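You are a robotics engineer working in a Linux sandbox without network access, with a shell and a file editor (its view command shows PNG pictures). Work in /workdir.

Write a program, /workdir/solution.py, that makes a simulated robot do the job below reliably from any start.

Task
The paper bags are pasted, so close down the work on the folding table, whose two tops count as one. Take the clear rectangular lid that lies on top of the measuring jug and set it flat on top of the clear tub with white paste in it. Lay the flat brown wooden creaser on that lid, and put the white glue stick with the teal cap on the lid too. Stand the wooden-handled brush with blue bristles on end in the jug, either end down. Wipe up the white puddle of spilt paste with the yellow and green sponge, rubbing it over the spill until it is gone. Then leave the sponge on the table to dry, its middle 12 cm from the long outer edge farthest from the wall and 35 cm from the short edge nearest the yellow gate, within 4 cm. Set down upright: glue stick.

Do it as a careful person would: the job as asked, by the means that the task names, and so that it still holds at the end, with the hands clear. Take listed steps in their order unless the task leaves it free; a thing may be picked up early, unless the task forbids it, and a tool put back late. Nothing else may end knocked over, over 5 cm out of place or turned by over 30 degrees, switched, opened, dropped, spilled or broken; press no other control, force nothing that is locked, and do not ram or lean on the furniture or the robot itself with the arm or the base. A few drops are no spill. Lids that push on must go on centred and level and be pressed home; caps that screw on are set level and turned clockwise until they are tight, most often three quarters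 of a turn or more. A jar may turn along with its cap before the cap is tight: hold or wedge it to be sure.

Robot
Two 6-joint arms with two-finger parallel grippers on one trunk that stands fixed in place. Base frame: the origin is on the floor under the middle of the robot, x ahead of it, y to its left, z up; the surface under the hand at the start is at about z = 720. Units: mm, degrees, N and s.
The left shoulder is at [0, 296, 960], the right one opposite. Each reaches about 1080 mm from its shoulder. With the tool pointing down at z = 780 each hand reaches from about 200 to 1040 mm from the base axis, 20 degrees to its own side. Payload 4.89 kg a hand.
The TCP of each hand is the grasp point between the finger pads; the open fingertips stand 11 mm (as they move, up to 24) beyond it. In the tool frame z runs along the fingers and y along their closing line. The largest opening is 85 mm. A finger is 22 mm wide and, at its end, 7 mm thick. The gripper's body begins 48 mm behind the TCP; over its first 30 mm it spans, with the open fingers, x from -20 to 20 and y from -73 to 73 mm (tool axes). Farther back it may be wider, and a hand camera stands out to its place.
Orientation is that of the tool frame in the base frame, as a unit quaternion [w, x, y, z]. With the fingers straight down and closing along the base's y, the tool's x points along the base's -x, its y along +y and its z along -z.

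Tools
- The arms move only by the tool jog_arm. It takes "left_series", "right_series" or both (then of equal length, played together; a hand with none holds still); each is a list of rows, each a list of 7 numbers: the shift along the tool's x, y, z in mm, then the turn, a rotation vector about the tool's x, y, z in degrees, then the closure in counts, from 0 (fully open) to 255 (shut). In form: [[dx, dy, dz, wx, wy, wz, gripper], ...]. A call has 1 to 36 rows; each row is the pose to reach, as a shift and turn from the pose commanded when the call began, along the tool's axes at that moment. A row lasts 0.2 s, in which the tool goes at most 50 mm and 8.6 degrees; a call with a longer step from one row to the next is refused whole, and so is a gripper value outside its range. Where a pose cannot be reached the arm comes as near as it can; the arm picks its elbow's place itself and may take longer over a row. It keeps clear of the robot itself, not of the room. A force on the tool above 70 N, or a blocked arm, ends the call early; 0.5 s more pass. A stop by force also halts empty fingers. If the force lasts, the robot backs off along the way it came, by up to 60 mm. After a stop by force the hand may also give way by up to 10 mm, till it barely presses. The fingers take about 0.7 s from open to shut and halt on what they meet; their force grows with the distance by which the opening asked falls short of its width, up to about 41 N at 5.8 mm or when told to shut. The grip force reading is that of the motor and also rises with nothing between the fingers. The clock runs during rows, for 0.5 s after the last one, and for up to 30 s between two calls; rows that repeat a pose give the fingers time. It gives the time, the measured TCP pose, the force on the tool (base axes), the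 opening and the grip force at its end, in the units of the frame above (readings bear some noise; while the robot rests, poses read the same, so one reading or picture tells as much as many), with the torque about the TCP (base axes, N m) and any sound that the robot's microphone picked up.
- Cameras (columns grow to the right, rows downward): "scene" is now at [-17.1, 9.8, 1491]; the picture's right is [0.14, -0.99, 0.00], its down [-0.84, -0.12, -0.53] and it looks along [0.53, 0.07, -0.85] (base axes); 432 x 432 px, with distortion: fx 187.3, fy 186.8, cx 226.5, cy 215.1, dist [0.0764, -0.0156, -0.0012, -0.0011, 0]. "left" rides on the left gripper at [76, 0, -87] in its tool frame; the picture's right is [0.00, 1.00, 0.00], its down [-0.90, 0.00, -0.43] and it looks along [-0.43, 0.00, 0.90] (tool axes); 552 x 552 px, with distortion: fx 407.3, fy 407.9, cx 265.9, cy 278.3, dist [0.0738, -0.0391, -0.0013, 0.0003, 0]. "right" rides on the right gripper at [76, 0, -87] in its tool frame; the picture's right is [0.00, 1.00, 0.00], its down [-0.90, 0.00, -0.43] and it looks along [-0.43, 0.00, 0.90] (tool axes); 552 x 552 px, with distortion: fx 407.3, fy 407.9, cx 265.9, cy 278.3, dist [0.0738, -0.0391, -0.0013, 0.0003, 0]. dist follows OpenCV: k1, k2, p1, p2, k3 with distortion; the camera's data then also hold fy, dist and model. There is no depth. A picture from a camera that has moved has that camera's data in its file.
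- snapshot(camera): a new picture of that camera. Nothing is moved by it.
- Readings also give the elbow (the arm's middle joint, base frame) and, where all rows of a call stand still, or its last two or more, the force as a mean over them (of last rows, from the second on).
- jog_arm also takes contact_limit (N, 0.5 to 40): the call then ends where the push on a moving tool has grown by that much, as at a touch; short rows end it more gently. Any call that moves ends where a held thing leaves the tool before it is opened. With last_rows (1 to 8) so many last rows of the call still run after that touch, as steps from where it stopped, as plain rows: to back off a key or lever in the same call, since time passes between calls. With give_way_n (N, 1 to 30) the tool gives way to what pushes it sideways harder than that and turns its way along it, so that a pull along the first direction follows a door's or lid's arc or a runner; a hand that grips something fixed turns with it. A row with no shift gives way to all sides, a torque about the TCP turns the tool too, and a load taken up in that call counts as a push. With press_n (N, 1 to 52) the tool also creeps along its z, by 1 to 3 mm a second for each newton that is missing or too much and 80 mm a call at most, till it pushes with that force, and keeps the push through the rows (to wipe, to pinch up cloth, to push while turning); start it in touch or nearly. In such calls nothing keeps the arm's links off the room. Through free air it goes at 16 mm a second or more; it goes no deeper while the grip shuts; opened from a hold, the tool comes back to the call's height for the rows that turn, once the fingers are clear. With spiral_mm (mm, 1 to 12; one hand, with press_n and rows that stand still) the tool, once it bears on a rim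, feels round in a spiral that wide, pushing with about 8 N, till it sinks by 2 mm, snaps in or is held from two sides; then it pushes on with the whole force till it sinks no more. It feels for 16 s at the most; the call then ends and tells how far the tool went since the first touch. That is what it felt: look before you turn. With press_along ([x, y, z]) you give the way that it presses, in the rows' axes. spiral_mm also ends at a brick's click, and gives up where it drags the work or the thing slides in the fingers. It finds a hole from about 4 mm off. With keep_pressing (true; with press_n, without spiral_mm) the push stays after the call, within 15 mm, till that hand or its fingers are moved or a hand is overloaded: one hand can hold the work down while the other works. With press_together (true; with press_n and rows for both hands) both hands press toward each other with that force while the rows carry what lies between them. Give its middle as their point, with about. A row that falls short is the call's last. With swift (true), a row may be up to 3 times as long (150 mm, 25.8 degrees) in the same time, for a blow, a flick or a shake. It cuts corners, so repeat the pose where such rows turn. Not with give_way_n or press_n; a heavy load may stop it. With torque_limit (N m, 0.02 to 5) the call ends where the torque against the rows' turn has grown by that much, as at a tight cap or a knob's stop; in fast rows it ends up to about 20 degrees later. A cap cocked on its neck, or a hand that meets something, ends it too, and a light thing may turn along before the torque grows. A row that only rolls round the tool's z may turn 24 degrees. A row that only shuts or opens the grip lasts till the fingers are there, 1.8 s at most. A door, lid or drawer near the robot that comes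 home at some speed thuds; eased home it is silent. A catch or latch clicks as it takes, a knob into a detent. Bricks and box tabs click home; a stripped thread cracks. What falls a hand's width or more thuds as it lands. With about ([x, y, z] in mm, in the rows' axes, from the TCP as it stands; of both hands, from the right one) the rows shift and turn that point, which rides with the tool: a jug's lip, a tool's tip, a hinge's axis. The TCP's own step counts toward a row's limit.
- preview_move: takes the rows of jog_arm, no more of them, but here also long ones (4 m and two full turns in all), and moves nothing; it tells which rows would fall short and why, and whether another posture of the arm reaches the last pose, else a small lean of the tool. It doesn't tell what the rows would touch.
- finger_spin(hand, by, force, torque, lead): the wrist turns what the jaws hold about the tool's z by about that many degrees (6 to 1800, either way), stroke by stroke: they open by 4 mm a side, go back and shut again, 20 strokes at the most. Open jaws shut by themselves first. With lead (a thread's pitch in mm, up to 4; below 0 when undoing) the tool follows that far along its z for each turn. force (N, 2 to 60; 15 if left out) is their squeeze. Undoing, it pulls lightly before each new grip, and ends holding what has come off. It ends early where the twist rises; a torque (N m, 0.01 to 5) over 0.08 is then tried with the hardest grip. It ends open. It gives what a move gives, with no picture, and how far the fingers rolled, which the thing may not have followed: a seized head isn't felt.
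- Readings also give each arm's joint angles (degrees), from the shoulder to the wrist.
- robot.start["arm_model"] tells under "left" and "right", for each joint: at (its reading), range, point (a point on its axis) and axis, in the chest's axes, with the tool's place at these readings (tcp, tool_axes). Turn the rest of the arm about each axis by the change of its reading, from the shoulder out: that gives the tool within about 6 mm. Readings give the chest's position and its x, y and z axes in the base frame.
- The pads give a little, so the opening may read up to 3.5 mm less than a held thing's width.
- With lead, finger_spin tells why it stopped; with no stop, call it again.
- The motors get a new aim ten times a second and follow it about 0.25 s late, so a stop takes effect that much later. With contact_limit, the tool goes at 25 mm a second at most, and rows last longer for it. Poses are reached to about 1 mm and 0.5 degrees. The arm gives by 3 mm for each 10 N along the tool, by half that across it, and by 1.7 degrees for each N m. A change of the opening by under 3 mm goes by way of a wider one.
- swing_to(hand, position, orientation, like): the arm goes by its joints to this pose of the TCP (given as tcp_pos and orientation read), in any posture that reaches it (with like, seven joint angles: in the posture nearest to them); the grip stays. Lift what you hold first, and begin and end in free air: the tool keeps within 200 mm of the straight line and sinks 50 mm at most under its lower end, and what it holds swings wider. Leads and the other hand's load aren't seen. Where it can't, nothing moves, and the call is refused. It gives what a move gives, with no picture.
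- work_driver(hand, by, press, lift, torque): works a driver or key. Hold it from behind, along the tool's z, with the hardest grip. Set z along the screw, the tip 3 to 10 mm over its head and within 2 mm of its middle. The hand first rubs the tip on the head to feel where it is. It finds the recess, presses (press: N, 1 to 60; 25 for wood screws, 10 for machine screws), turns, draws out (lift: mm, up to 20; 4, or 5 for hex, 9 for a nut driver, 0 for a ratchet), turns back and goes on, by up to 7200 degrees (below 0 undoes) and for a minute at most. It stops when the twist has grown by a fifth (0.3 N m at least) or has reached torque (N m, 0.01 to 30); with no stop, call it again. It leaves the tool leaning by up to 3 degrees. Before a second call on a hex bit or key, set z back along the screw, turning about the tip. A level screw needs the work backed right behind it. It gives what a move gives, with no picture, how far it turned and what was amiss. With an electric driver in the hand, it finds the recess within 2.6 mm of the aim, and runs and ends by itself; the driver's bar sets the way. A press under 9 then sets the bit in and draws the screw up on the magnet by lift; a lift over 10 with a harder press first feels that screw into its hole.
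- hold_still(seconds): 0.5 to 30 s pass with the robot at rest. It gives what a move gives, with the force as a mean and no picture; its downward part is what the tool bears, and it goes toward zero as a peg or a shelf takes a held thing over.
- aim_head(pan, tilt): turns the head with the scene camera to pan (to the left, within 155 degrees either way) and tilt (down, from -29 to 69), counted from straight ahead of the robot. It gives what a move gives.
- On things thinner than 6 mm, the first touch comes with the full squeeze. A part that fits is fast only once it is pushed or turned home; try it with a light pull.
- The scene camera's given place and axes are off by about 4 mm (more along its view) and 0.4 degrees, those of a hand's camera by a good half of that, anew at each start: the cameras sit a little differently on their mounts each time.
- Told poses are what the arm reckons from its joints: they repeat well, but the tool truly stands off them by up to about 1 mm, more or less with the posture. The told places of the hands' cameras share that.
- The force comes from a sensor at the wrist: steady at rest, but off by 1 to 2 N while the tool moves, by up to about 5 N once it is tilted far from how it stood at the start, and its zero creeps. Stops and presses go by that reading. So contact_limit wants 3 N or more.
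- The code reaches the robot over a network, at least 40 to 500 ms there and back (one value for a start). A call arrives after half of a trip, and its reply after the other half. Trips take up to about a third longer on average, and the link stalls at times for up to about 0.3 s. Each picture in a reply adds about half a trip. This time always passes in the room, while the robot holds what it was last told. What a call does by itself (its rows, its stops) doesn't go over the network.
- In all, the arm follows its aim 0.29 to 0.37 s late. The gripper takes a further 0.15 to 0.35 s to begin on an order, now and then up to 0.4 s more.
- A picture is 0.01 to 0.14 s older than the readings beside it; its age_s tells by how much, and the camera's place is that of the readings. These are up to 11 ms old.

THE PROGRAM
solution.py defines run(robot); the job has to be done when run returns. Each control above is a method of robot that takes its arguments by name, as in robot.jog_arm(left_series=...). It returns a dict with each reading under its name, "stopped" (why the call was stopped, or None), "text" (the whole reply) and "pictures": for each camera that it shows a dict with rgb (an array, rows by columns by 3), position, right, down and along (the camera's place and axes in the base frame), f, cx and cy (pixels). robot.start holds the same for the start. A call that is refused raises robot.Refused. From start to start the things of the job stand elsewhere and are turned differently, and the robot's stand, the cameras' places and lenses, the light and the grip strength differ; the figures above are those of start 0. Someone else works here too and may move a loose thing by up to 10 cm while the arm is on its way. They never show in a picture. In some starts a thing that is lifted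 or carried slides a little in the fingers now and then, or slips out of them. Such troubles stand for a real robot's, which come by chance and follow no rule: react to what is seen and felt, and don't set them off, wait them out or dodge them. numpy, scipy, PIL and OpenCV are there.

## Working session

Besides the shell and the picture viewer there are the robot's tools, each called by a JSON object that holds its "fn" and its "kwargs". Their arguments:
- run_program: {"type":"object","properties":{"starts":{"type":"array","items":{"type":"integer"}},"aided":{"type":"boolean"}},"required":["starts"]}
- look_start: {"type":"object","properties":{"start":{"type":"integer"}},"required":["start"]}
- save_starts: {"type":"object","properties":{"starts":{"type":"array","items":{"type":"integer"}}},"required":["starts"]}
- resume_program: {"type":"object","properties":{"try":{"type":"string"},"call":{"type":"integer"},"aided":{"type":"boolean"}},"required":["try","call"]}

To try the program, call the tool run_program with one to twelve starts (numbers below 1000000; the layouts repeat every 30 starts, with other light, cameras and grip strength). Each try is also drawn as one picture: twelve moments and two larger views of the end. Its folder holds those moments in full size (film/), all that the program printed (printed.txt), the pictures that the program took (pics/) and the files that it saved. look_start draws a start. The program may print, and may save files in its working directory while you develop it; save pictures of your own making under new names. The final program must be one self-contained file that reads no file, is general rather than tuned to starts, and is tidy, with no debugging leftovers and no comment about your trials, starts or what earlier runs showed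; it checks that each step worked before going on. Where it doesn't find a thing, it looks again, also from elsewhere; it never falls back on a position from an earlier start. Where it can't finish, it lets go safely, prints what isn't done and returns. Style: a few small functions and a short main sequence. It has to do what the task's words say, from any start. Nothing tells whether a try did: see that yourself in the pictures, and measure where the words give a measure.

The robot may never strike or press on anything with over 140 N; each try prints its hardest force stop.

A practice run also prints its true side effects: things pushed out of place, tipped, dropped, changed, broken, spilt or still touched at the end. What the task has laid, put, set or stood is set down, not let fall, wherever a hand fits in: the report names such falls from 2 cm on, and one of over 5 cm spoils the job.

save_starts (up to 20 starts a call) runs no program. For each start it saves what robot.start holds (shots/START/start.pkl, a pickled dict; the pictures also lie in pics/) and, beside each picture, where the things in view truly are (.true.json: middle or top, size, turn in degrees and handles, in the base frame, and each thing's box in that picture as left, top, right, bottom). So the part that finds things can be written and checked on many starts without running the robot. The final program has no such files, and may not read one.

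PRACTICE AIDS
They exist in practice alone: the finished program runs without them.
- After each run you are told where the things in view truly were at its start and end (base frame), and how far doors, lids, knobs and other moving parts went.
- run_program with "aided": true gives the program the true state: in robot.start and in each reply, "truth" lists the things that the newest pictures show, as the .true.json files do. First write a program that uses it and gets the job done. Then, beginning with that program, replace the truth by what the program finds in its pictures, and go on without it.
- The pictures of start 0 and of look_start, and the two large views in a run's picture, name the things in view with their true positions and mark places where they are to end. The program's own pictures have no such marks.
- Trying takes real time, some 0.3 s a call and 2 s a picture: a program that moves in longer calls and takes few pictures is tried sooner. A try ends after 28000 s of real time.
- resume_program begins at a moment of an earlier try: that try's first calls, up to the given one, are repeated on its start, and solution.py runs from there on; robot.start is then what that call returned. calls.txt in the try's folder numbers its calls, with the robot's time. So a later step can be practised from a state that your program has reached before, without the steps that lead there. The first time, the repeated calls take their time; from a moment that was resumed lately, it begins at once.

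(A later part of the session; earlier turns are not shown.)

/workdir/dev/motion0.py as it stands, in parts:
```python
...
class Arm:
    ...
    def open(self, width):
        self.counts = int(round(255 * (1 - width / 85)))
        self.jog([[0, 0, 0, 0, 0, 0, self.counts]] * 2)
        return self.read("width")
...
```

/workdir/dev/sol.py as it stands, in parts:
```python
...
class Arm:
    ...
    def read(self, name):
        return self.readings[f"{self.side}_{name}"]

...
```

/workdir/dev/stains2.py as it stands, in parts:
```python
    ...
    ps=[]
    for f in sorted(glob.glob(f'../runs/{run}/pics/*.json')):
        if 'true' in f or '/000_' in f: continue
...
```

```bash
cd /workdir; sed -n 420,800p dev/sol.py
```

```text
def match_blobs(view, form, level, yaws, share):
    """Yields sightings of a coloured thing, scored by how well its shadow fits a patch in all directions."""
    ways, turns, eye = unit(np.arange(0, 360, 10)), unit(yaws)[:, None], flat(view.eye)
    zoom = (view.eye[2] - level) / (view.eye[2] - level - form.marks[:, 2])
    for blob in view.blobs(form.hues):
        border = view.cast(blob, level)
        extents = (border[:, None] / ways).real
        whole = ~view.cut[blob[:, 1], blob[:, 0]][extents.argmax(0)]
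        if whole.mean() < share:
            continue
        centres = np.full(turns.shape, border.mean())
        for _ in range(8):
            shadow = eye + (centres + turns * flat(form.marks) - eye) * zoom
            excess = extents.max(0) - (shadow[..., None] / ways).real.max(1)
            excess = np.where(whole, excess, np.maximum(excess, 0))
            centres += 2 * (excess * ways).mean(1, keepdims=True) / zoom.mean()
        error = np.sqrt((excess ** 2).sum(1) / whole.sum())
        if form.pale:
            spot = view.tones(centres + turns * form.pale[0], level + form.pale[2])[:, 0, 2]
            error += 2 * np.nan_to_num(np.fmax.reduce(spot) - spot, nan=1)
        best = error.argmin()
        yield Sighting(form.tolerance / error[best], form, pose_at(centres[best, 0], level, yaws[best]))


def sightings(view, form, level, centre, radius, yaws, share):
    """Good matches of a form near a point, of which at least a share is in sight."""
    yaws = np.array(yaws, float)
    found = (match_rings(view, form, level, centre, radius, yaws, share) if form.rings
             else match_blobs(view, form, level, yaws, share))
    return [s for s in found if s.score > 1 and abs(flat(s.pose) - centre) <= radius]


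def floor_shows(view, table):
    """Whether it is darker beyond both edges of a supposed outer corner than on the table."""
    lines = np.linspace([-60 - 90j, -90 - 170j, -145 - 90j], [-60 + 250j, 250 - 170j, -145 + 250j], 35).T
    top, *beyond = view.tones(flat(placed(table, solid(lines, 0))), TABLE)[..., 0]
    return all((tones < np.nanmedian(top) - 0.3).sum() > 8 for tones in beyond)


def white_patches(view, points, usable):
    """Yields the patches on a grid of points of the table that are much lighter than it, and if each is whole."""
    blue = np.where(usable, view.tones(points, TABLE)[..., 2], np.nan)
    if np.isnan(blue).all():
        return
    labels, count = ndimage.label(ndimage.binary_opening(blue > np.nanpercentile(blue, 35) + 0.25))
    cut = set(labels[ndimage.binary_dilation(np.isnan(blue), iterations=2)])
    for label in range(1, count + 1):
        yield points[labels == label], label not in cut


# Moving

class Arm:
    """One arm, moved by poses in the base frame."""

    def __init__(self, robot, side):
        self.robot, self.side, self.readings = robot, side, dict(robot.start)
        self.sign = 1 if side == "left" else -1
        self.base = 60 + 420j * self.sign
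        self.rest = pose_at(420 + 460j * self.sign, 1080)
        self.opening = 85.0
        self.load = None
        self.camera_shift = np.zeros(3)

    def read(self, name):
        return self.readings[f"{self.side}_{name}"]

    def frame(self):
        return Rotation.from_quat(np.roll(self.read("orientation"), -1)).as_matrix()

    def pose(self):
        frame, joints = self.frame(), self.read("joint angles")
        yaw = np.angle(flat(frame[:, 1]) / 1j, deg=True)
        pitch = np.degrees(np.arctan2((flat(frame[:, 2]) / unit(yaw)).real, -frame[2, 2]))
        wound = self.sign * (joints[6] - joints[0])
        return np.array([*self.read("tcp_pos"), wound + wrap(yaw - wound), pitch])

    def azimuth(self, xy):
        """The direction of the upright plane in which the arm bends to bring its wrist to a point."""
        away = xy - self.base
        return np.angle(away, deg=True) + self.sign * np.degrees(np.arcsin(134 / max(abs(away), 134)))

    def wound(self, pose):
        """The same pose, with the yaw at which the wrist is least twisted."""
        azimuth = self.azimuth(flat(placed(pose, [0, 0, 242])))
        return np.r_[pose[:3], azimuth + wrap(pose[3] - azimuth), pose[4]]

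    def spare_reach(self, pose):
        """How far the arm is from being fully stretched or fully folded."""
        wrist = placed(pose, [0, 0, 242])
        heading = unit(self.azimuth(flat(wrist)))
        link = np.cross(solid(1j * heading, 0), axes(pose)[:, 2])
        end = wrist - 100 * link / np.linalg.norm(link)
        stretch = np.hypot(((flat(end) - self.base) / heading).real, end[2] - 960)
        return min(811 - stretch, stretch - 170)

    def slack(self, pose):
        """About how far a pose is inside the reach, the wrist's twist and the room left by trunk and other arm."""
        wrist = flat(placed(pose, [0, 0, 242]))
        apart = min(max(xy.real - 580, self.sign * xy.imag + 200) for xy in (wrist, flat(pose)))
        return min(self.spare_reach(pose), 2 * (168 - abs(pose[3] - self.azimuth(wrist))), abs(wrist) - 215, apart)

    def in_reach(self, pose):
        """The pose, shifted toward the shoulder or away from it if it is out of reach."""
        outward = unit(self.azimuth(flat(pose)))
        shifted = (pose + pose_at(outward * distance, 0) for distance in sorted(range(-250, 150, 2), key=abs))
        return next((p for p in shifted if self.spare_reach(p) > 0), pose)

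    def jog(self, rows, **options):
        counts = int(round(255 * (1 - self.opening / 85)))
        series = [[*map(float, row), counts] for row in rows]
        self.readings.update(self.robot.jog_arm(**{f"{self.side}_series": series}, **options))
        return self.readings["stopped"]

    def move(self, *poses, step=45, **options):
        """Follows straight lines through poses and tells why it stopped early, if it did."""
        path = [self.in_reach(pose) for pose in stepped(self.pose(), poses, step)]
        path = stepped(self.pose(), path + path[-1:], step + 2)
        while path:
            here, frame = self.pose(), self.frame()
            part = path[:1] + list(takewhile(lambda p: np.hypot(*(p[3:] - here[3:])) < 170, path[1:36]))
            turns = Rotation.from_matrix([frame.T @ axes(p) * [-1, 1, -1] for p in part]).as_rotvec(degrees=True)
            stopped = self.jog(np.c_[(np.array(part)[:, :3] - here[:3]) @ frame, turns], **options)
            if self.load and self.is_empty():
                raise Mishap(f"the {self.load.name} slipped out of the fingers")
            if stopped:
                return stopped
            path = path[len(part):]

    def go(self, *poses, step=45):
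        """Moves through free air and makes sure of arriving, as far as the arm reaches."""
        if self.move(*poses, step=step) or np.linalg.norm(self.pose() - self.in_reach(poses[-1])) > 10:
            raise Mishap("the arm did not get where it was sent")

    def travel(self, pose):
        """Goes to a pose by way of the free air above all the things."""
        above = [raised(p, max(0, FREE_AIR - p[2])) for p in (self.pose(), pose)]
        if np.linalg.norm(self.pose() - pose) > 9:
            self.go(*above, pose, step=30 if self.load else 45)

    def feel_down(self, pose, beyond):
        """Sinks to a pose and slowly on beyond it; tells how far above the pose it met something, or None."""
        way = [raised(pose, height) for height in np.arange(7, -beyond - 0.1, -1.4)]
        return self.pose()[2] - pose[2] if self.move(*way, contact_limit=4) else None

    def set_opening(self, opening):
        self.opening = opening
        self.jog(np.zeros((2, 6)))

    def is_empty(self):
        return self.read("width") < 1.2 or self.read("grip_force") < (1.5 if self.opening else 8)

    def take(self, form, pose):
        """Sinks around a thing and shuts the fingers; tells whether they hold it as they should."""
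        growth = (tip(form.width) - tip(form.opening)) * unit(pose[4]).real + 0.4
        met = self.feel_down(raised(pose, -growth), 5) if form.thin else self.feel_down(pose, 0)
        if met is not None:
            if met > 8 or not form.thin:
                return False
            self.move(raised(self.pose(), growth))
        self.set_opening(form.width if form.soft else 0)
        return not self.is_empty() and abs(self.read("width") - form.width) < min(0.6 * form.width, 9)

    def back_off(self, opening):
        self.load = None
        self.set_opening(opening)
        self.go(anchored([0, 0, -50], self.pose()), step=25)

    def view(self):
        picture = self.robot.snapshot(camera=self.side)["pictures"][self.side]
        corners = [list(product(*box.T)) for box in hand_boxes(self.read("width"))[:4]]
        screens = list(placed(self.pose(), np.reshape(corners, (2, -1, 3))))
        if self.load and self.load.form.hues:
            form = self.load.form
            screens.append(placed(held(self.pose(), self.load.grip), prism(form.outline * 1.1, 0, form.height)))
        return View(picture, screens, axes(self.pose()) @ self.camera_shift)

    def viewpoint(self, xy, height, yaw=None):
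        """A pose with the camera at a height over a point, or as nearly over it as the arm reaches."""
        options = [(0, yaw)] if yaw is not None else []
        for lean, yaw in options + [(lean, self.azimuth(xy)) for lean in range(0, 50, 6)]:
            eye = xy - (height - TABLE) * np.tan(np.radians(lean)) * unit(yaw)
            pose = self.wound(anchored(CAMERA, pose_at(eye, height, yaw, lean - 13)))
            if self.slack(pose) > 10:
                break
        return pose

    def park(self):
        self.opening = 85.0
        self.travel(self.rest)


Load = namedtuple("Load", "name form grip source")
Plan = namedtuple("Plan", "cost arm load pose")


def holding(thing, grip):
    """The pose of a hand that has this grip on a thing."""
    return np.r_[placed(thing, grip.pose[:3]), thing[3:] + grip.pose[3:]]


def held(hand, grip):
    """The pose of a thing on which a hand has this grip."""
    return anchored(grip.pose[:3], np.r_[hand[:3], hand[3:] - grip.pose[3:]])


class Bench:
    """What is known of the table and the things on it, and the ways to look at them."""

    def __init__(self, robot):
        self.robot = robot
        self.arms = [Arm(robot, "left"), Arm(robot, "right")]
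        self.arm = self.arms[1]
        self.seen = {}
        self.paper = np.empty((0, 3))
        self.stains = []
        self.shifts = cycle((0, 70 - 70j, -60 + 80j))
        self.aim, self.misses = np.zeros(5), []

    def place_of(self, name):
        if name not in self.seen:
            raise Stuck(f"the {name} was not found")
        return self.seen[name].pose

    def corner(self):
        """The table's outer corner on the robot's side and toward the gate, which is on its right."""
        return anchored([125, 150, 0], self.place_of("table"))

    def on_table(self, xy, margin=0):
        away = within(self.corner(), xy) - TABLE_SIZE / 2
        return (abs(away.real) < TABLE_SIZE.real / 2 - margin) & (abs(away.imag) < TABLE_SIZE.imag / 2 - margin)

    def over(self, name, xy, margin=0):
        """Whether points lie within the outline of a thing, grown by a margin."""
        if name not in self.seen:
            return np.zeros(np.shape(xy), bool)
        away, outline = within(self.place_of(name), xy), self.seen[name].form.outline
        return (abs(away.real) < outline.real.max() + margin) & (abs(away.imag) < outline.imag.max() + margin)

    def plausible(self, name, pose, view):
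        if name == "table":
            return floor_shows(view, pose)
        if pose[2] in (TUB_RIM, LID_FLOOR):
            return self.over("tub", flat(pose))
        if (name, pose[2]) == ("brush", JUG_RIM):
            return self.over("jug", flat(pose))
        inside_tub = self.over("tub", flat(pose), {"lid": -40, "jug": 40}.get(name, -np.inf))
        return self.on_table(flat(pose), -20) and not inside_tub

    def nearest(self, xy):
        return self.arms[int(xy.imag < 0)]

    def use(self, arm):
        """Makes room for one arm by parking the other."""
        self.arms[arm is self.arms[0]].park()
        self.arm = arm

    def look(self, arm, xy, height, yaw=None):
        """A view from over a point, or from a little aside of it where a load would hide it."""
        self.use(arm)
        pose = arm.viewpoint(xy, max(height, FREE_AIR + 105), yaw)
        if arm.load:
            pose = anchored([0, -90 * arm.sign, 0], pose)
        else:
            arm.opening = 85.0
        arm.travel(pose)
        return arm.view()

    def spot(self, name, views, levels=None):
        """Looks for a thing in views and keeps the best sighting; tells whether there was one."""
        found = []
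        for view, form in product(views, FORMS[name]):
            for level in levels or form.levels:
                depth = view.eye[2] - level - form.height
                centre = view.cast([view.lens[0, 2], 250], level + form.height)[0]
                radius = depth * (0.62 if form.rings else 2)
                matches = sightings(view, form, level, centre, radius, form.yaws, 0.6 if self.arm.load else 0.85)
                found += [s for s in matches if self.plausible(name, s.pose, view)]
        return self.keep_best(name, found)

    def keep_best(self, name, found):
        if found:
            self.seen[name] = best = max(found, key=lambda s: s.score)
            if name == "lid" and best.pose[2] == JUG_RIM and not self.over("jug", flat(best.pose)):
                self.seen["jug"] = Sighting(1, FORMS["jug"][0], pose_at(flat(best.pose), TABLE))
        return bool(found)

    def survey(self):
        """Views from high over all the table, from other places each time."""
        shift = next(self.shifts)
        return [self.look(self.nearest(xy), xy + shift, TABLE + 560) for xy in STATIONS]

    def take_stock(self):
        """Looks for the table, the things on it, the piles of paper and the spill."""
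        views = self.survey()
        if "table" in self.seen or self.spot("table", views):
            for name in ("tub", "lid", "creaser", "glue stick", "brush", "sponge"):
                if name not in self.seen:
                    self.spot(name, views, FORMS[name][0].levels[:1])
            self.spot_white(views)

    def spot_white(self, views):
        """Big white patches are paper; the roundest small one away from the tub is the spill."""
        puddles = []
        for view in views:
            points = grid(flat(view.eye), 450, 3)
            for patch, whole in white_patches(view, points, self.on_table(points, 15)):
                area = 9 * len(patch)
                if area > 15000:
                    self.paper = np.vstack([self.paper, prism(patch[::29], PAPER_TOP, PAPER_TOP - 50, PAPER_TOP - 100)])
                elif whole and 2500 < area < 9000 and not self.over("tub", patch.mean(), 20):
                    roundness = area / (2 * spread(patch)) ** 2
                    puddles.append(Sighting(roundness / 0.35, FORMS["spill"][0], pose_at(patch.mean(), TABLE)))
        self.keep_best("spill", [puddle for puddle in puddles if puddle.score > 1])

    def close_up(self, name, arm, yaw):
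        """A view from straight over the thing that shows it, or None."""
        for _ in range(3):
            before = self.place_of(name)
            view = self.look(arm, flat(before), before[2] + self.seen[name].form.height + 290, yaw)
            if not self.spot(name, [view]):
                return None
            if abs(flat(self.place_of(name) - before)) < 40:
                break
        return view

    def find(self, name, arm=None, yaw=None):
        """Measures a thing's place from close by; if it is not there, looks from higher up, then all over."""
        xy = flat(self.place_of(name))
        arm = arm or (self.arm if self.arm.slack(pose_at(xy, FREE_AIR + 100)) > 50 else self.nearest(xy))
        view = self.close_up(name, arm, yaw)
        if not view and self.spot(name, [self.look(arm, xy, TABLE + 540)]):
            view = self.close_up(name, arm, yaw)
        if not view and not arm.load and self.spot(name, self.survey()):
            view = self.close_up(name, self.nearest(flat(self.place_of(name))), yaw)
        if not view:
            raise Mishap(f"the {name} was not found")
        return view

    def true_camera(self, arm, name):
        """Finds how far a camera sits off its told place by looking at a thing from opposite sides."""
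        places, turns = [], []
        for yaw in arm.azimuth(flat(self.place_of(name))) + np.array([-90, 90]):
            self.find(name, arm, yaw)
            places.append(flat(self.place_of(name)))
            turns.append(unit(self.arm.pose()[3]))
        if self.arm is arm and abs(turns[0] - turns[1]) > 1.5 and abs(places[0] - places[1]) < 16:
            arm.camera_shift -= solid((places[0] - places[1]) / (turns[0] - turns[1]), 0)

    def still_there(self, name, view):
        _, form, pose = self.seen[name]
        return bool(sightings(view, form, pose[2], flat(pose), 9, [pose[3]], 0.25))

    def leaning_lid(self):
        """The lid's middle, turned uphill, if the lid fits a slope up to the tub better than any level; else None."""
        xy, form, middle = flat(self.place_of("lid")), FORMS["lid"][0], None
        view = self.look(self.nearest(xy), xy, TABLE + 540)
        best = self.seen["lid"].score if self.spot("lid", [view]) else 0
        for slope in slopes(self.place_of("tub")):
            for score, _, pose in sightings(view.in_frame(slope), form, 0, -50, 100, form.yaws, 0.85):
                if score > best:
                    best, middle = score, pose_at(flat(placed(slope, pose[:3])), TABLE, slope[3])
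        return middle

    def find_stains(self):
        """Finds the patches of paste that are around the spill's place, on its side of the seam."""
        spill = flat(self.place_of("spill"))
        view, points = self.look(self.nearest(spill), spill, TABLE), grid(spill, 130)
        beyond = within(self.corner(), points).real - SEAM
        usable = self.on_table(points, 20) & (beyond * np.sign(beyond.mean()) > 18) & ~self.over("tub", points, 25)
        self.stains = [patch for patch, _ in white_patches(view, points, usable) if len(patch) > DROP]


class Handler(Bench):
    """Plans how to take and set down the things, and does it."""

    def around_jug(self, ring):
        return flat(self.place_of("jug")) + ring if "jug" in self.seen else ring[:0]

    def obstacles(self, *names):
        """The other things as clouds of points; the last is the paper, the jug's rim and where its handle may be."""
```

```bash
cd /workdir; sed -n 800,1170p dev/sol.py
```

```text
        """The other things as clouds of points; the last is the paper, the jug's rim and where its handle may be."""
        clouds = [cloud(sighting) for other, sighting in self.seen.items() if other not in (*names, "table")]
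        handle = prism(self.around_jug(JUG_HANDLE), JUG_RIM - 15, JUG_RIM - 50, JUG_RIM - 85)
        return clouds + [np.vstack([self.paper, handle, prism(self.around_jug(JUG_MOUTH), JUG_RIM)])]

    def gaps(self, clouds, pose, opening, load=None):
        """How far each cloud keeps from the hand and from what it holds."""
        bodies = [(pose, hand_boxes(opening))]
        if load:
            corners = prism(load.form.outline, 0, load.form.height)
            bodies.append((held(pose, load.grip), np.array([[corners.min(0), corners.max(0)]])))
        nearby = [points[abs(flat(points) - flat(pose)) < 280] for points in clouds]
        return np.array([min(clearance(points, *body) for body in bodies) for points in nearby])

    def strain(self, arm, clouds, pose, opening, load=None):
        """How awkward it is to come down to a pose; infinite if it cannot be done."""
        slack = min(arm.slack(pose), arm.slack(raised(pose, 50)))
        if slack < 0:
            return np.inf
        gaps = self.gaps(clouds, pose, opening, load)
        if gaps[:-1].min(initial=0) < -10:
            return np.inf
        crowding = np.maximum(25 - gaps, 0) ** 2
        tight = crowding[:-1].sum() + crowding[-1] / 4 + max(30 - slack, 0) ** 2 / 4
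        twist, crossing = abs(pose[3] - arm.azimuth(flat(pose))), max(-arm.sign * pose[1], 0)
        return tight + twist / 4 + crossing / 2 + 400 * sum(alike(pose, miss) for miss in self.misses)

    def goals(self, name, form):
        """The poses in which a thing may be left."""
        host, spots, level, yaws = form.goal
        base = self.corner() if host == "table" else self.place_of(host)
        goals = [pose_at(flat(base) + spot * unit(base[3]), level, base[3] + yaw) for spot, yaw in product(spots, yaws)]
        taken = [s.pose for other, s in self.seen.items() if other != name and s.pose[2] == level == LID_FLOOR]
        goals = [goal for goal in goals if all(abs(flat(goal - other)) > 57 for other in taken)] or goals
        return [anchored(form.foot, goal + [0, 0, 0, 0, 90]) for goal in goals] if form.foot else goals

    def plan_release(self, arm, load, clouds):
        poses = [arm.wound(holding(goal, load.grip)) for goal in self.goals(load.name, load.form)]
        costs = [self.strain(arm, clouds, pose, load.form.opening, load) + abs(pose[3] - load.source[3]) / 8
                 for pose in poses]
        return Plan(min(costs), arm, load, poses[np.argmin(costs)])

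    def loads(self, name, arm):
        """Yields the ways in which an arm may hold a thing where it lies."""
        _, seen, place = self.seen[name]
        for form, turn in ((seen, 0), (seen.reverse, 180), (seen.aside, 0)):
            for grip in form.grips if form else ():
                yield Load(name, form, grip, arm.wound(holding(place + [0, 0, 0, turn, 0], grip)))

    def overhang(self, name, xy):
        """How far a point of the lid juts out beyond the rim that bears it, so that a finger would tip it."""
        host = {TUB_RIM: "tub", JUG_RIM: "jug"}.get(self.place_of(name)[2])
        if name != "lid" or not host:
            return 0
        rim = flat(placed(self.place_of(host), solid(self.seen[host].form.outline, 0)))
        toward = (xy - rim[self.over(name, rim), None]) / unit(np.arange(0, 360, 10))
        return toward.real.min(0, initial=100).max(initial=0)

    def plan_grip(self, name, arms):
        """The arm and grip with which a thing is best taken and then set down where it belongs."""
        clouds, options, plans = self.obstacles(name), defaultdict(list), []
        for arm in arms:
            for load in self.loads(name, arm):
                cost = self.strain(arm, clouds, load.source, load.form.opening) + load.grip.cost
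                cost += 30 * self.overhang(name, flat(load.source))
                options[arm, load.source[4]].append(Plan(cost + 30 * (arm is not self.arm), arm, load, load.source))
        for similar in options.values():
            for plan in sorted(similar, key=lambda p: p.cost)[:4]:
                plans.append(plan._replace(cost=plan.cost + self.plan_release(plan.arm, plan.load, clouds).cost))
        best = min(plans, key=lambda p: p.cost)
        if best.cost == np.inf:
            raise Stuck(f"no hand can take the {name} to its place")
        return best

    def carry(self, arm, pose):
        """Takes the load to a pose, nowhere higher than it must go to pass over the other things."""
        here, clouds = arm.pose(), self.obstacles(arm.load.name)
        way = np.linspace(raised(here, 25), pose, 18)
        way[1:-1, 2] = min(here[2] + 45, pose[2])
        for point in way:
            point[:] = arm.in_reach(point)
            while point[2] < FREE_AIR + 150 and self.gaps(clouds, point, arm.load.form.width, arm.load).min() < 15:
                point[2] += 8
        way[:, 2] = ndimage.maximum_filter1d(way[:, 2], 3)
        arm.go(raised(here, 4), raised(here, 15), *way, pose, step=28)

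    def approach(self, name, come_near):
        """Comes near a thing and makes sure that it is still where it was seen; else finds it and comes again."""
        trusted = False
        for _ in range(4):
            plan = come_near()
            if trusted or self.still_there(name, plan.arm.view()):
                return plan
            before = self.place_of(name)
            self.find(name, plan.arm, plan.pose[3])
            trusted = abs(flat(self.place_of(name) - before)) < 6
        raise Mishap(f"the {name} does not stay put")

    def way_out(self, name):
        """The shift that makes room for a hand around a flat thing on the table; 0 if none is needed."""
        (_, form, place), clouds = self.seen[name], self.obstacles(name)
        if not form.thin or place[2] != TABLE:
            return 0

        def cost(shift):
            return 12 * abs(shift) + min(
                self.strain(arm, clouds, load.source + pose_at(shift, 0), load.form.opening, load if shift else None)
                for arm in self.arms for load in self.loads(name, arm))

        return min([0, *np.outer((30, 60), unit(np.arange(0, 360, 30))).flat], key=cost)

    def slide(self, name, shift):
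        """Draws a flat thing along the table under the shut fingertips."""
        (_, form, place), clouds, arm = self.seen[name], self.obstacles(name), self.arm
        on_top = [arm.wound(pose_at(flat(place), TABLE + form.height + tip(0), yaw)) for yaw in range(0, 360, 30)]
        pose, arm.opening = min(on_top, key=lambda p: self.strain(arm, clouds, p, 0)), 0
        arm.travel(raised(pose, 25))
        if arm.feel_down(pose, 10) is not None:
            arm.move(arm.pose() + pose_at(shift, 0), step=6, press_n=5)
        arm.back_off(0)

    def push_lid_flat(self):
        """If the lid leans on the tub, pushes its high edge off the rim so that it comes to lie on the table."""
        lid, arm, clouds = self.leaning_lid(), self.arm, self.obstacles("lid")
        if lid is None:
            return
        ends = [arm.wound(pose_at(flat(lid), TUB_RIM + 3 + tip(50), lid[3] + turn)) for turn in (180, 0)]
        end, arm.opening = min(ends, key=lambda pose: self.strain(arm, clouds, pose, 50)), 50
        start = end + pose_at(125 * unit(lid[3]), 0)
        arm.travel(raised(start, 35))
        if arm.feel_down(start, 0) is None:
            arm.move(end, contact_limit=6)
        arm.back_off(50)
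        self.seen["lid"] = Sighting(1, FORMS["lid"][0], anchored([40, 0, 0], lid))

    def draw_out(self, arm):
        """Draws the load sideways, just off the table, if the jug's handle might catch it on its way up."""
        name, low, points = arm.load.name, raised(arm.pose(), 20), np.vstack(self.obstacles(arm.load.name))
        tall = flat(points[points[:, 2] > TABLE + 20])

        def cost(shift):
            return abs(shift) + 10 * sum(self.over(name, tall - part * shift, 5).sum() for part in (0.5, 1, 1))

        if self.place_of(name)[2] == TABLE and self.over(name, self.around_jug(JUG_HANDLE)).any():
            shift = min(np.outer(range(20, 180, 20), unit(np.arange(0, 360, 15))).flat, key=cost)
            arm.go(low, low + pose_at(shift, 0), step=20)

    def pick(self, name, arms=None):
        """Takes a thing and tells which arm holds it."""
        def hover():
            plan = self.plan_grip(name, arms or self.arms)
            self.use(plan.arm)
            self.aim, plan.arm.opening = plan.pose, plan.load.form.opening
            plan.arm.travel(raised(plan.pose, 50))
            return plan

        self.find(name, arms and arms[0])
        if shift := self.way_out(name):
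            self.slide(name, shift)
            self.find(name)
        _, arm, load, pose = self.approach(name, hover)
        if not arm.take(load.form, pose):
            arm.back_off(load.form.opening)
            raise Mishap(f"the fingers missed the {name}")
        arm.load = load._replace(source=arm.pose())
        self.draw_out(arm)
        return arm

    def lower(self, arm):
        """Brings the load to its place and down until it bears there."""
        load = arm.load

        def hover():
            plan = self.plan_release(arm, load, self.obstacles(load.name))
            if plan.cost == np.inf:
                raise Mishap(f"the {load.name} cannot be set down with this grip")
            self.aim, goal = plan.pose, held(plan.pose, load.grip)
            height = JUG_RIM + 30 if load.form.foot else goal[2] + 35
            self.carry(arm, holding(pose_at(flat(goal), height, goal[3]), load.grip))
            return plan

        host = load.form.goal.host
        pose = (hover() if host == "table" else self.approach(host, hover)).pose
        if load.form.foot:
            level, above = arm.pose(), raised(pose, JUG_RIM + 24 - placed(held(pose, load.grip), load.form.foot)[2])
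            arm.go(raised(level, max(0, above[2] - level[2] - 40)), above, step=28)
        met = arm.feel_down(pose, 12)
        if met is None or met > 22:
            raise Mishap(f"the {load.name} did not come down where it should")

    def release(self, arm):
        self.seen[arm.load.name] = Sighting(1, arm.load.form, held(arm.pose(), arm.load.grip))
        arm.back_off(arm.load.form.opening)

    def let_go(self):
        """Puts back whatever a hand still holds; what it has lost is then looked for under it."""
        for arm in self.arms:
            if arm.load and not arm.is_empty():
                self.carry(arm, raised(arm.load.source, 30))
                arm.feel_down(arm.load.source, 12)
            if arm.load:
                self.release(arm)

    def strokes(self, arm, stain):
        """Hand poses that take the sponge round and round over a stain, keeping clear of the other things."""
        load, clouds, centre, options = arm.load, self.obstacles("sponge", "spill")[:-1], stain.mean(), []
        lengthwise, azimuth = np.angle(((stain - centre) ** 2).sum(), deg=True) / 2, arm.azimuth(centre)
        line = centre + spiral(np.clip(spread(stain), 15, 35))
        for yaw in azimuth + wrap(lengthwise + np.array([0, 45, -45, 90]) - azimuth, 180):
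            way = [pose_at(xy, load.source[2], yaw) for xy in line]
            options.append([p for p in way if arm.slack(p) > 0 and self.gaps(clouds, p, 50, load).min() > 10])
        return max(options, key=len)

    def rub(self, arm, stain):
        """Rubs slowly and from the middle out, so that the sponge soaks the paste up and does not push it along."""
        way = self.strokes(arm, stain)
        if not way:
            raise Stuck("the sponge cannot get at the spill")
        self.carry(arm, raised(way[0], 20))
        if arm.feel_down(way[0], 12) is None:
            raise Mishap("the sponge did not meet the table")
        level = arm.pose()[2] - way[0][2]
        arm.move(*[raised(pose, level) for pose in way], step=9, press_n=5)


# The steps, each with its check

def all_is_found(bench):
    return bench.seen.keys() == FORMS.keys()


def jug_is_covered(bench):
    return bench.place_of("lid")[2] == JUG_RIM


def lid_misfit(bench):
    """How far the lid lies off the tub, in multiples of what is allowed when it is set on."""
    lid, tub = bench.place_of("lid"), bench.place_of("tub")
    off, skew = within(tub, flat(lid)), wrap(lid[3] - tub[3], 180)
    return max(abs(off.real) / 8, abs(off.imag) / 6, abs(skew) / 5) if lid[2] == TUB_RIM else np.inf


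def lid_is_on(bench):
    return not jug_is_covered(bench) and bench.spot("lid", [bench.find("tub")], [TUB_RIM]) and lid_misfit(bench) < 1


def is_on_lid(bench, name):
    """Things on the lid may hide its rim; it then counts as lying where it was last seen."""
    view = bench.find("tub")
    bench.spot("lid", [view], [TUB_RIM])
    if lid_misfit(bench) > 2.5 or not bench.spot(name, [view]):
        return False
    _, form, pose = bench.seen[name]
    return pose[2] == LID_FLOOR and not form.foot and bench.over("lid", flat(pose), -10 - abs(form.outline).mean())


def brush_is_in(bench):
    """The brush's colours show over the jug's floor, and not because it lies across the rim."""
    if jug_is_covered(bench):
        raise Stuck("the lid is still on the jug")
    view = bench.find("jug")
    jug = flat(bench.place_of("jug"))
    shows = any(abs(view.cast(blob, JUG_FLOOR) - jug).min() < 45 for blob in view.blobs(FORMS["brush"][0].hues))
    return shows and not bench.spot("brush", [bench.look(bench.arm, jug, TABLE + 560)], [JUG_RIM])


def is_wiped_up(bench):
    bench.find_stains()
    if bench.stains:
        return False
    bench.find("sponge")
    return abs(within(bench.corner(), flat(bench.place_of("sponge"))) - DRYING_SPOT) < 15


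def hands_are_clear(bench):
    return all(alike(arm.pose(), arm.rest) for arm in bench.arms)


def put(bench, name, arms=None):
    arm = bench.pick(name, arms)
    bench.lower(arm)
    bench.release(arm)


def put_lid(bench):
    if bench.misses:
        bench.push_lid_flat()
    bench.find("lid")
    arm = bench.plan_grip("lid", bench.arms).arm
    if not arm.camera_shift.any():
        bench.true_camera(arm, "lid")
        bench.find("tub", arm)
    put(bench, "lid", [arm])


def put_on_lid(bench, name):
    if lid_misfit(bench) > 2.5 and not ensure(bench, LID):
        raise Stuck("the lid is not on the tub")
    put(bench, name)


def lean_brush(bench, arm):
    """Leans the standing brush toward the jug's rim as far as there is room for the hand."""
    form, grip, jug = arm.load.form, arm.load.grip, bench.obstacles("brush")[-1:]
    brush = held(arm.pose(), grip)
    foot = placed(brush, form.foot) + [0, 0, 0.5]
    leaning = [holding(anchored(form.foot, np.r_[foot, brush[3], 90 - lean]), grip) for lean in range(3, 19, 3)]
    arm.go(arm.pose(), *takewhile(lambda pose: bench.gaps(jug, pose, form.opening)[0] > 8, leaning))


def stand_brush(bench):
    arm = bench.pick("brush")
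    bench.lower(arm)
    if arm.load.form.foot:
        lean_brush(bench, arm)
    bench.release(arm)


def wipe_up(bench):
    arm = bench.pick("sponge", [bench.nearest(flat(bench.place_of("spill")))])
    for stain in bench.stains:
        bench.rub(arm, stain)
    bench.lower(arm)
    bench.release(arm)


def clear_hands(bench):
    for arm in bench.arms:
        arm.park()


Step = namedtuple("Step", "title is_done do")
STOCK = Step("finding all the things", all_is_found, Handler.take_stock)
LID = Step("lid on the tub", lid_is_on, put_lid)
CREASER = Step("creaser on the lid", partial(is_on_lid, name="creaser"), partial(put_on_lid, name="creaser"))
GLUE = Step("glue stick on the lid", partial(is_on_lid, name="glue stick"), partial(put_on_lid, name="glue stick"))
BRUSH = Step("brush in the jug", brush_is_in, stand_brush)
SPILL = Step("spill wiped and sponge laid out", is_wiped_up, wipe_up)
HANDS = Step("hands clear", hands_are_clear, clear_hands)


def ensure(bench, step):
    """Tries a step until its check passes, and tells whether it did."""
    try:
        for tried in range(TRIES + 1):
            try:
                bench.let_go()
                if step.is_done(bench):
                    return True
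                if tried < TRIES:
                    step.do(bench)
            except (Mishap, bench.robot.Refused) as mishap:
                print("Trying again:", mishap)
                bench.misses.append(bench.aim)
        raise Stuck("it did not work in several tries")
    except Stuck as reason:
        print(f"Not done: {step.title} ({reason})")
        return False


def run(robot):
    """Does the steps in their order, then makes sure that what was put away earlier is still in place."""
    bench = Handler(robot)
    done = [step for step in (STOCK, LID, CREASER, GLUE, BRUSH, SPILL) if ensure(bench, step)]
    for step in (CREASER, GLUE, BRUSH):
        if step in done:
            ensure(bench, step)
    ensure(bench, HANDS)
```

```bash
cd /workdir; cp dev/sol.py solution.py; python -c "import ast;ast.parse(open('solution.py').read())"; cmp dev/sol.py dev/sol_v10.py && echo same
```

```text
same
```

{"fn": "run_program", "kwargs": {"starts": [73,74,75,76,77,78,79,80,81,82,83,84]}}

```text
start 73: the program ran to its end; ended at 302 s after 121 calls; force stops 0; side effects: none; picture: runs/034_start73/film.png
truly, at the start (base frame, mm): tub lid middle [617.0, -299.0, 868.0], turned -90.0 degrees; paste tub middle [720.0, 10.0, 747.0], turned -90.0 degrees; wooden creaser middle [644.0, 385.0, 724.0], turned 171.0 degrees; glue stick middle [941.0, 427.0, 768.0], turned -24.0 degrees; paste brush middle [466.0, -149.0, 726.0], turned 54.0 degrees; measuring jug middle [617.0, -314.0, 792.0], turned -90.0 degrees; sponge middle [584.0, 17.0, 736.0]; folding table top [811.0, 150.0, 720.0], turned -90.0 degrees
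truly, at the end (base frame, mm): tub lid middle [721.0, 10.0, 777.0], turned -90.0 degrees; paste tub middle [720.0, 10.0, 747.0], turned -90.0 degrees; wooden creaser middle [724.0, 37.0, 781.0], turned 145.0 degrees; glue stick middle [696.0, -43.0, 825.0], turned -85.0 degrees; paste brush middle [657.0, -296.0, 825.0], turned -179.0 degrees; measuring jug middle [617.0, -314.0, 792.0], turned -90.0 degrees; sponge middle [502.0, -98.0, 736.0]; folding table top [811.0, 150.0, 720.0], turned -90.0 degrees

start 74: the program ran to its end; ended at 318 s after 123 calls; force stops 0; side effects: none; picture: runs/034_start74/film.png
truly, at the start (base frame, mm): tub lid middle [676.0, -425.0, 868.0], turned 91.0 degrees; paste tub middle [735.0, -57.0, 747.0], turned -132.0 degrees; wooden creaser middle [621.0, 304.0, 724.0], turned 124.0 degrees; glue stick middle [866.0, 318.0, 768.0], turned 72.0 degrees; paste brush middle [514.0, -236.0, 726.0], turned 48.0 degrees; measuring jug middle [676.0, -410.0, 792.0], turned 91.0 degrees; sponge middle [489.0, -30.0, 736.0]; folding table top [861.0, 100.0, 720.0], turned -90.0 degrees
truly, at the end (base frame, mm): tub lid middle [737.0, -58.0, 777.0], turned 48.0 degrees; paste tub middle [735.0, -57.0, 747.0], turned -132.0 degrees; wooden creaser middle [754.0, -40.0, 781.0], turned 133.0 degrees; glue stick middle [681.0, -82.0, 825.0], turned -62.0 degrees; paste brush middle [710.0, -433.0, 823.0], turned 166.0 degrees; measuring jug middle [675.0, -410.0, 792.0], turned 91.0 degrees; sponge middle [554.0, -142.0, 736.0]; folding table top [861.0, 100.0, 720.0], turned -90.0 degrees

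start 75: the program ran to its end; ended at 361 s after 121 calls; force stops 0; side effects: none; picture: runs/034_start75/film.png
truly, at the start (base frame, mm): tub lid middle [648.0, -187.0, 868.0], turned -68.0 degrees; paste tub middle [750.0, 92.0, 747.0], turned -76.0 degrees; wooden creaser middle [635.0, 329.0, 724.0], turned -100.0 degrees; glue stick middle [674.0, 225.0, 768.0], turned -99.0 degrees; paste brush middle [483.0, -266.0, 726.0], turned -111.0 degrees; measuring jug middle [653.0, -201.0, 792.0], turned -68.0 degrees; sponge middle [572.0, 92.0, 736.0]; folding table top [811.0, 150.0, 720.0], turned -90.0 degrees
truly, at the end (base frame, mm): tub lid middle [754.0, 91.0, 777.0], turned 105.0 degrees; paste tub middle [750.0, 92.0, 747.0], turned -76.0 degrees; wooden creaser middle [747.0, 117.0, 781.0], turned -53.0 degrees; glue stick middle [793.0, 46.0, 825.0], turned -144.0 degrees; paste brush middle [679.0, -186.0, 823.0], turned 2.0 degrees; measuring jug middle [651.0, -201.0, 792.0], turned -68.0 degrees; sponge middle [508.0, -100.0, 736.0]

start 76: the program ran to its end; ended at 292 s after 120 calls; force stops 0; side effects: none; picture: runs/034_start76/film.png
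truly, at the start (base frame, mm): tub lid middle [692.0, -332.0, 868.0], turned 176.0 degrees; paste tub middle [793.0, 40.0, 747.0], turned -158.0 degrees; wooden creaser middle [625.0, 392.0, 724.0], turned -77.0 degrees; glue stick middle [863.0, 259.0, 768.0], turned -88.0 degrees; paste brush middle [472.0, -8.0, 726.0], turned 92.0 degrees; measuring jug middle [677.0, -331.0, 792.0], turned 176.0 degrees; sponge middle [578.0, 19.0, 736.0]; folding table top [861.0, 150.0, 720.0], turned -90.0 degrees
truly, at the end (base frame, mm): tub lid middle [793.0, 41.0, 777.0], turned -157.0 degrees; paste tub middle [793.0, 40.0, 747.0], turned -158.0 degrees; wooden creaser middle [766.0, 31.0, 781.0], turned -76.0 degrees; glue stick middle [832.0, 83.0, 825.0], turned -96.0 degrees; paste brush middle [731.0, -329.0, 822.0], turned 179.0 degrees; measuring jug middle [677.0, -331.0, 792.0], turned 176.0 degrees; sponge middle [554.0, -98.0, 736.0]; folding table top [861.0, 150.0, 720.0], turned -90.0 degrees

start 77: the program ran to its end; ended at 300 s after 123 calls; force stops 0; side effects: none; picture: runs/034_start77/film.png
truly, at the start (base frame, mm): tub lid middle [528.0, -370.0, 868.0], turned -165.0 degrees; paste tub middle [767.0, -9.0, 747.0], turned -103.0 degrees; wooden creaser middle [877.0, 228.0, 724.0], turned -80.0 degrees; glue stick middle [961.0, 261.0, 768.0], turned -85.0 degrees; paste brush middle [463.0, -174.0, 726.0], turned -95.0 degrees; measuring jug middle [514.0, -374.0, 792.0], turned -165.0 degrees; sponge middle [518.0, 40.0, 736.0]; folding table top [811.0, 100.0, 720.0], turned -90.0 degrees
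truly, at the end (base frame, mm): tub lid middle [765.0, -9.0, 777.0], turned -102.0 degrees; paste tub middle [767.0, -9.0, 747.0], turned -102.0 degrees; wooden creaser middle [770.0, 18.0, 781.0], turned -79.0 degrees; glue stick middle [729.0, -58.0, 825.0], turned -157.0 degrees; paste brush middle [557.0, -343.0, 824.0], turned -136.0 degrees; measuring jug middle [514.0, -374.0, 792.0], turned -165.0 degrees; sponge middle [507.0, -153.0, 736.0]; folding table top [811.0, 100.0, 720.0], turned -90.0 degrees

start 78: the program ran to its end; ended at 350 s after 123 calls; force stops 0; side effects: none; picture: runs/034_start78/film.png
truly, at the start (base frame, mm): tub lid middle [494.0, -374.0, 868.0], turned -160.0 degrees; paste tub middle [642.0, -14.0, 747.0], turned 101.0 degrees; wooden creaser middle [710.0, 227.0, 724.0], turned 122.0 degrees; glue stick middle [670.0, 343.0, 768.0], turned 167.0 degrees; paste brush middle [357.0, -19.0, 726.0], turned 93.0 degrees; measuring jug middle [480.0, -379.0, 792.0], turned -160.0 degrees; sponge middle [462.0, -62.0, 736.0]; folding table top [761.0, 150.0, 720.0], turned -90.0 degrees
truly, at the end (base frame, mm): tub lid middle [644.0, -14.0, 777.0], turned -79.0 degrees; paste tub middle [642.0, -14.0, 747.0], turned 101.0 degrees; wooden creaser middle [642.0, 9.0, 781.0], turned 125.0 degrees; glue stick middle [681.0, -63.0, 825.0], turned 119.0 degrees; paste brush middle [520.0, -397.0, 823.0], turned 136.0 degrees; measuring jug middle [480.0, -379.0, 792.0], turned -160.0 degrees; sponge middle [457.0, -99.0, 736.0]; folding table top [761.0, 150.0, 720.0], turned -90.0 degrees

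start 79: the program ran to its end; ended at 322 s after 121 calls; force stops 0; side effects: none; picture: runs/034_start79/film.png
truly, at the start (base frame, mm): tub lid middle [651.0, -345.0, 868.0], turned -99.0 degrees; paste tub middle [647.0, 17.0, 747.0], turned 90.0 degrees; wooden creaser middle [582.0, 336.0, 724.0], turned 7.0 degrees; glue stick middle [961.0, 264.0, 768.0], turned -71.0 degrees; paste brush middle [414.0, -67.0, 726.0], turned -77.0 degrees; measuring jug middle [649.0, -360.0, 792.0], turned -99.0 degrees; sponge middle [581.0, -139.0, 736.0]; folding table top [811.0, 100.0, 720.0], turned -90.0 degrees
truly, at the end (base frame, mm): tub lid middle [650.0, 18.0, 777.0], turned -90.0 degrees; paste tub middle [647.0, 17.0, 747.0], turned 90.0 degrees; wooden creaser middle [646.0, 45.0, 781.0], turned -39.0 degrees; glue stick middle [624.0, -34.0, 825.0], turned -122.0 degrees; paste brush middle [695.0, -343.0, 826.0], turned 178.0 degrees; measuring jug middle [648.0, -360.0, 792.0], turned -99.0 degrees; sponge middle [503.0, -147.0, 736.0]; folding table top [811.0, 100.0, 720.0], turned -90.0 degrees

start 80: the program ran to its end; ended at 438 s after 151 calls; force stops 0; side effects: none; picture: runs/034_start80/film.png
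truly, at the start (base frame, mm): tub lid middle [636.0, -346.0, 868.0], turned -62.0 degrees; paste tub middle [667.0, 25.0, 747.0], turned -119.0 degrees; wooden creaser middle [660.0, 295.0, 724.0], turned 5.0 degrees; glue stick middle [885.0, 235.0, 768.0], turned -81.0 degrees; paste brush middle [434.0, -245.0, 726.0], turned 107.0 degrees; measuring jug middle [643.0, -359.0, 792.0], turned -62.0 degrees; sponge middle [468.0, -5.0, 736.0]; folding table top [811.0, 150.0, 720.0], turned -90.0 degrees
truly, at the end (base frame, mm): tub lid middle [667.0, 27.0, 777.0], turned -119.0 degrees; paste tub middle [667.0, 25.0, 747.0], turned -119.0 degrees; wooden creaser middle [651.0, 4.0, 781.0], turned -68.0 degrees; glue stick middle [671.0, 85.0, 825.0], turned -51.0 degrees; paste brush middle [670.0, -352.0, 823.0], turned 168.0 degrees; measuring jug middle [643.0, -358.0, 792.0], turned -62.0 degrees; sponge middle [506.0, -102.0, 736.0]; folding table top [811.0, 150.0, 720.0], turned -90.0 degrees
Trying again: the brush slipped out of the fingers
Trying again: the brush did not come down where it should

start 81: the program ran to its end; ended at 304 s after 120 calls; force stops 0; side effects: none; picture: runs/034_start81/film.png
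truly, at the start (base frame, mm): tub lid middle [542.0, -351.0, 868.0], turned 76.0 degrees; paste tub middle [689.0, -29.0, 747.0], turned -97.0 degrees; wooden creaser middle [833.0, 290.0, 724.0], turned -129.0 degrees; glue stick middle [624.0, 385.0, 768.0], turned -73.0 degrees; paste brush middle [370.0, -291.0, 726.0], turned 70.0 degrees; measuring jug middle [545.0, -337.0, 792.0], turned 76.0 degrees; sponge middle [366.0, 89.0, 736.0]; folding table top [761.0, 150.0, 720.0], turned -90.0 degrees
truly, at the end (base frame, mm): tub lid middle [692.0, -28.0, 777.0], turned 83.0 degrees; paste tub middle [689.0, -29.0, 747.0], turned -97.0 degrees; wooden creaser middle [701.0, -4.0, 781.0], turned 136.0 degrees; glue stick middle [660.0, -82.0, 825.0], turned -140.0 degrees; paste brush middle [574.0, -352.0, 823.0], turned 2.0 degrees; measuring jug middle [544.0, -338.0, 792.0], turned 76.0 degrees; sponge middle [454.0, -99.0, 736.0]; folding table top [761.0, 150.0, 720.0], turned -90.0 degrees

start 82: the program ran to its end; ended at 335 s after 137 calls; force stops 0; side effects: none; picture: runs/034_start82/film.png
truly, at the start (base frame, mm): tub lid middle [543.0, -356.0, 868.0], turned -92.0 degrees; paste tub middle [668.0, 52.0, 747.0], turned 11.0 degrees; wooden creaser middle [683.0, 240.0, 724.0], turned 141.0 degrees; glue stick middle [760.0, 327.0, 768.0], turned 98.0 degrees; paste brush middle [533.0, -143.0, 726.0], turned -32.0 degrees; measuring jug middle [543.0, -371.0, 792.0], turned -92.0 degrees; sponge middle [432.0, 64.0, 736.0]; folding table top [811.0, 150.0, 720.0], turned -90.0 degrees
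truly, at the end (base frame, mm): tub lid middle [668.0, 53.0, 777.0], turned 11.0 degrees; paste tub middle [668.0, 52.0, 747.0], turned 11.0 degrees; wooden creaser middle [702.0, 56.0, 781.0], turned 124.0 degrees; glue stick middle [607.0, 68.0, 825.0], turned 19.0 degrees; paste brush middle [586.0, -365.0, 826.0], turned 165.0 degrees; measuring jug middle [542.0, -371.0, 792.0], turned -92.0 degrees; sponge middle [505.0, -101.0, 736.0]; folding table top [811.0, 150.0, 720.0], turned -90.0 degrees
Trying again: the fingers missed the brush

start 83: the program ran to its end; ended at 368 s after 138 calls; force stops 0; side effects: none; picture: runs/034_start83/film.png
truly, at the start (base frame, mm): tub lid middle [681.0, -366.0, 868.0], turned 123.0 degrees; paste tub middle [725.0, -82.0, 747.0], turned 164.0 degrees; wooden creaser middle [969.0, 248.0, 724.0], turned -103.0 degrees; glue stick middle [700.0, 344.0, 768.0], turned -137.0 degrees; paste brush middle [509.0, -308.0, 726.0], turned -92.0 degrees; measuring jug middle [673.0, -354.0, 792.0], turned 123.0 degrees; sponge middle [572.0, 54.0, 736.0]; folding table top [861.0, 100.0, 720.0], turned -90.0 degrees
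truly, at the end (base frame, mm): tub lid middle [724.0, -84.0, 777.0], turned 164.0 degrees; paste tub middle [725.0, -82.0, 747.0], turned 164.0 degrees; wooden creaser middle [699.0, -78.0, 781.0], turned 159.0 degrees; glue stick middle [784.0, -75.0, 825.0], turned -123.0 degrees; paste brush middle [716.0, -366.0, 823.0], turned 179.0 degrees; measuring jug middle [673.0, -354.0, 792.0], turned 123.0 degrees; sponge middle [558.0, -149.0, 736.0]; folding table top [861.0, 100.0, 720.0], turned -90.0 degrees

start 84: the program ran to its end; ended at 306 s after 126 calls; force stops 0; side effects: none; picture: runs/034_start84/film.png
truly, at the start (base frame, mm): tub lid middle [631.0, -226.0, 868.0], turned 94.0 degrees; paste tub middle [734.0, 60.0, 747.0], turned 76.0 degrees; wooden creaser middle [644.0, 508.0, 724.0], turned -101.0 degrees; glue stick middle [868.0, 103.0, 768.0], turned -77.0 degrees; paste brush middle [477.0, -91.0, 726.0], turned 67.0 degrees; measuring jug middle [630.0, -212.0, 792.0], turned 94.0 degrees; sponge middle [545.0, 110.0, 736.0]; folding table top [861.0, 200.0, 720.0], turned -90.0 degrees
truly, at the end (base frame, mm): tub lid middle [735.0, 60.0, 777.0], turned 75.0 degrees; paste tub middle [734.0, 60.0, 747.0], turned 76.0 degrees; wooden creaser middle [737.0, 85.0, 781.0], turned -52.0 degrees; glue stick middle [697.0, 11.0, 825.0], turned -92.0 degrees; paste brush middle [666.0, -225.0, 822.0], turned -180.0 degrees; measuring jug middle [630.0, -212.0, 792.0], turned 94.0 degrees; sponge middle [555.0, -47.0, 736.0]; folding table top [861.0, 200.0, 720.0], turned -90.0 degrees
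```

```bash
cd /workdir/dev; cat stains2.py; python stains2.py $(ls -d ../runs/034_start* | sed 's#../runs/##') 2>&1 | tail -15
```

```text
from common import *
from sol import flat
import sys,glob,json
rows=[]
for run in sys.argv[1:]:
    c=flat(np.array(truth(int(run.split("start")[1])%30)["folding table"]["top"]))-282+56j
    ps=[]
    for f in sorted(glob.glob(f'../runs/{run}/pics/*.json')):
        if 'true' in f or '/000_' in f: continue
        p={k:(np.array(v,float) if isinstance(v,list) else v) for k,v in json.load(open(f)).items()}; p['file']=f[:-4]+'png'; ps.append(p)
    near=[p for p in ps[6:] if abs(flat(p['position'])-c)<45 and p['position'][2]<1120]
    sv=min(ps[:6],key=lambda p:abs(flat(p['position'])-c))
    ims=[]
    for p in [sv,near[-1] if near else sv]:
        p['rgb']=cv2.imread(p['file'])[:,:,::-1].copy()
        im=ortho(p,720,c.real-140,c.real+140,c.imag-140,c.imag+140,1.0)[:,:,::-1].copy(); cv2.putText(im,run[4:]+' '+p['file'].split('/')[-1][:3],(3,14),0,0.45,(0,255,255),1); ims.append(im)
    rows.append(np.vstack(ims))
n=6 if len(rows)>6 else len(rows)
while len(rows)%n: rows.append(np.zeros_like(rows[0]))
cv2.imwrite('a.png',np.vstack([np.hstack(rows[i:i+n]) for i in range(0,len(rows),n)]))
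```

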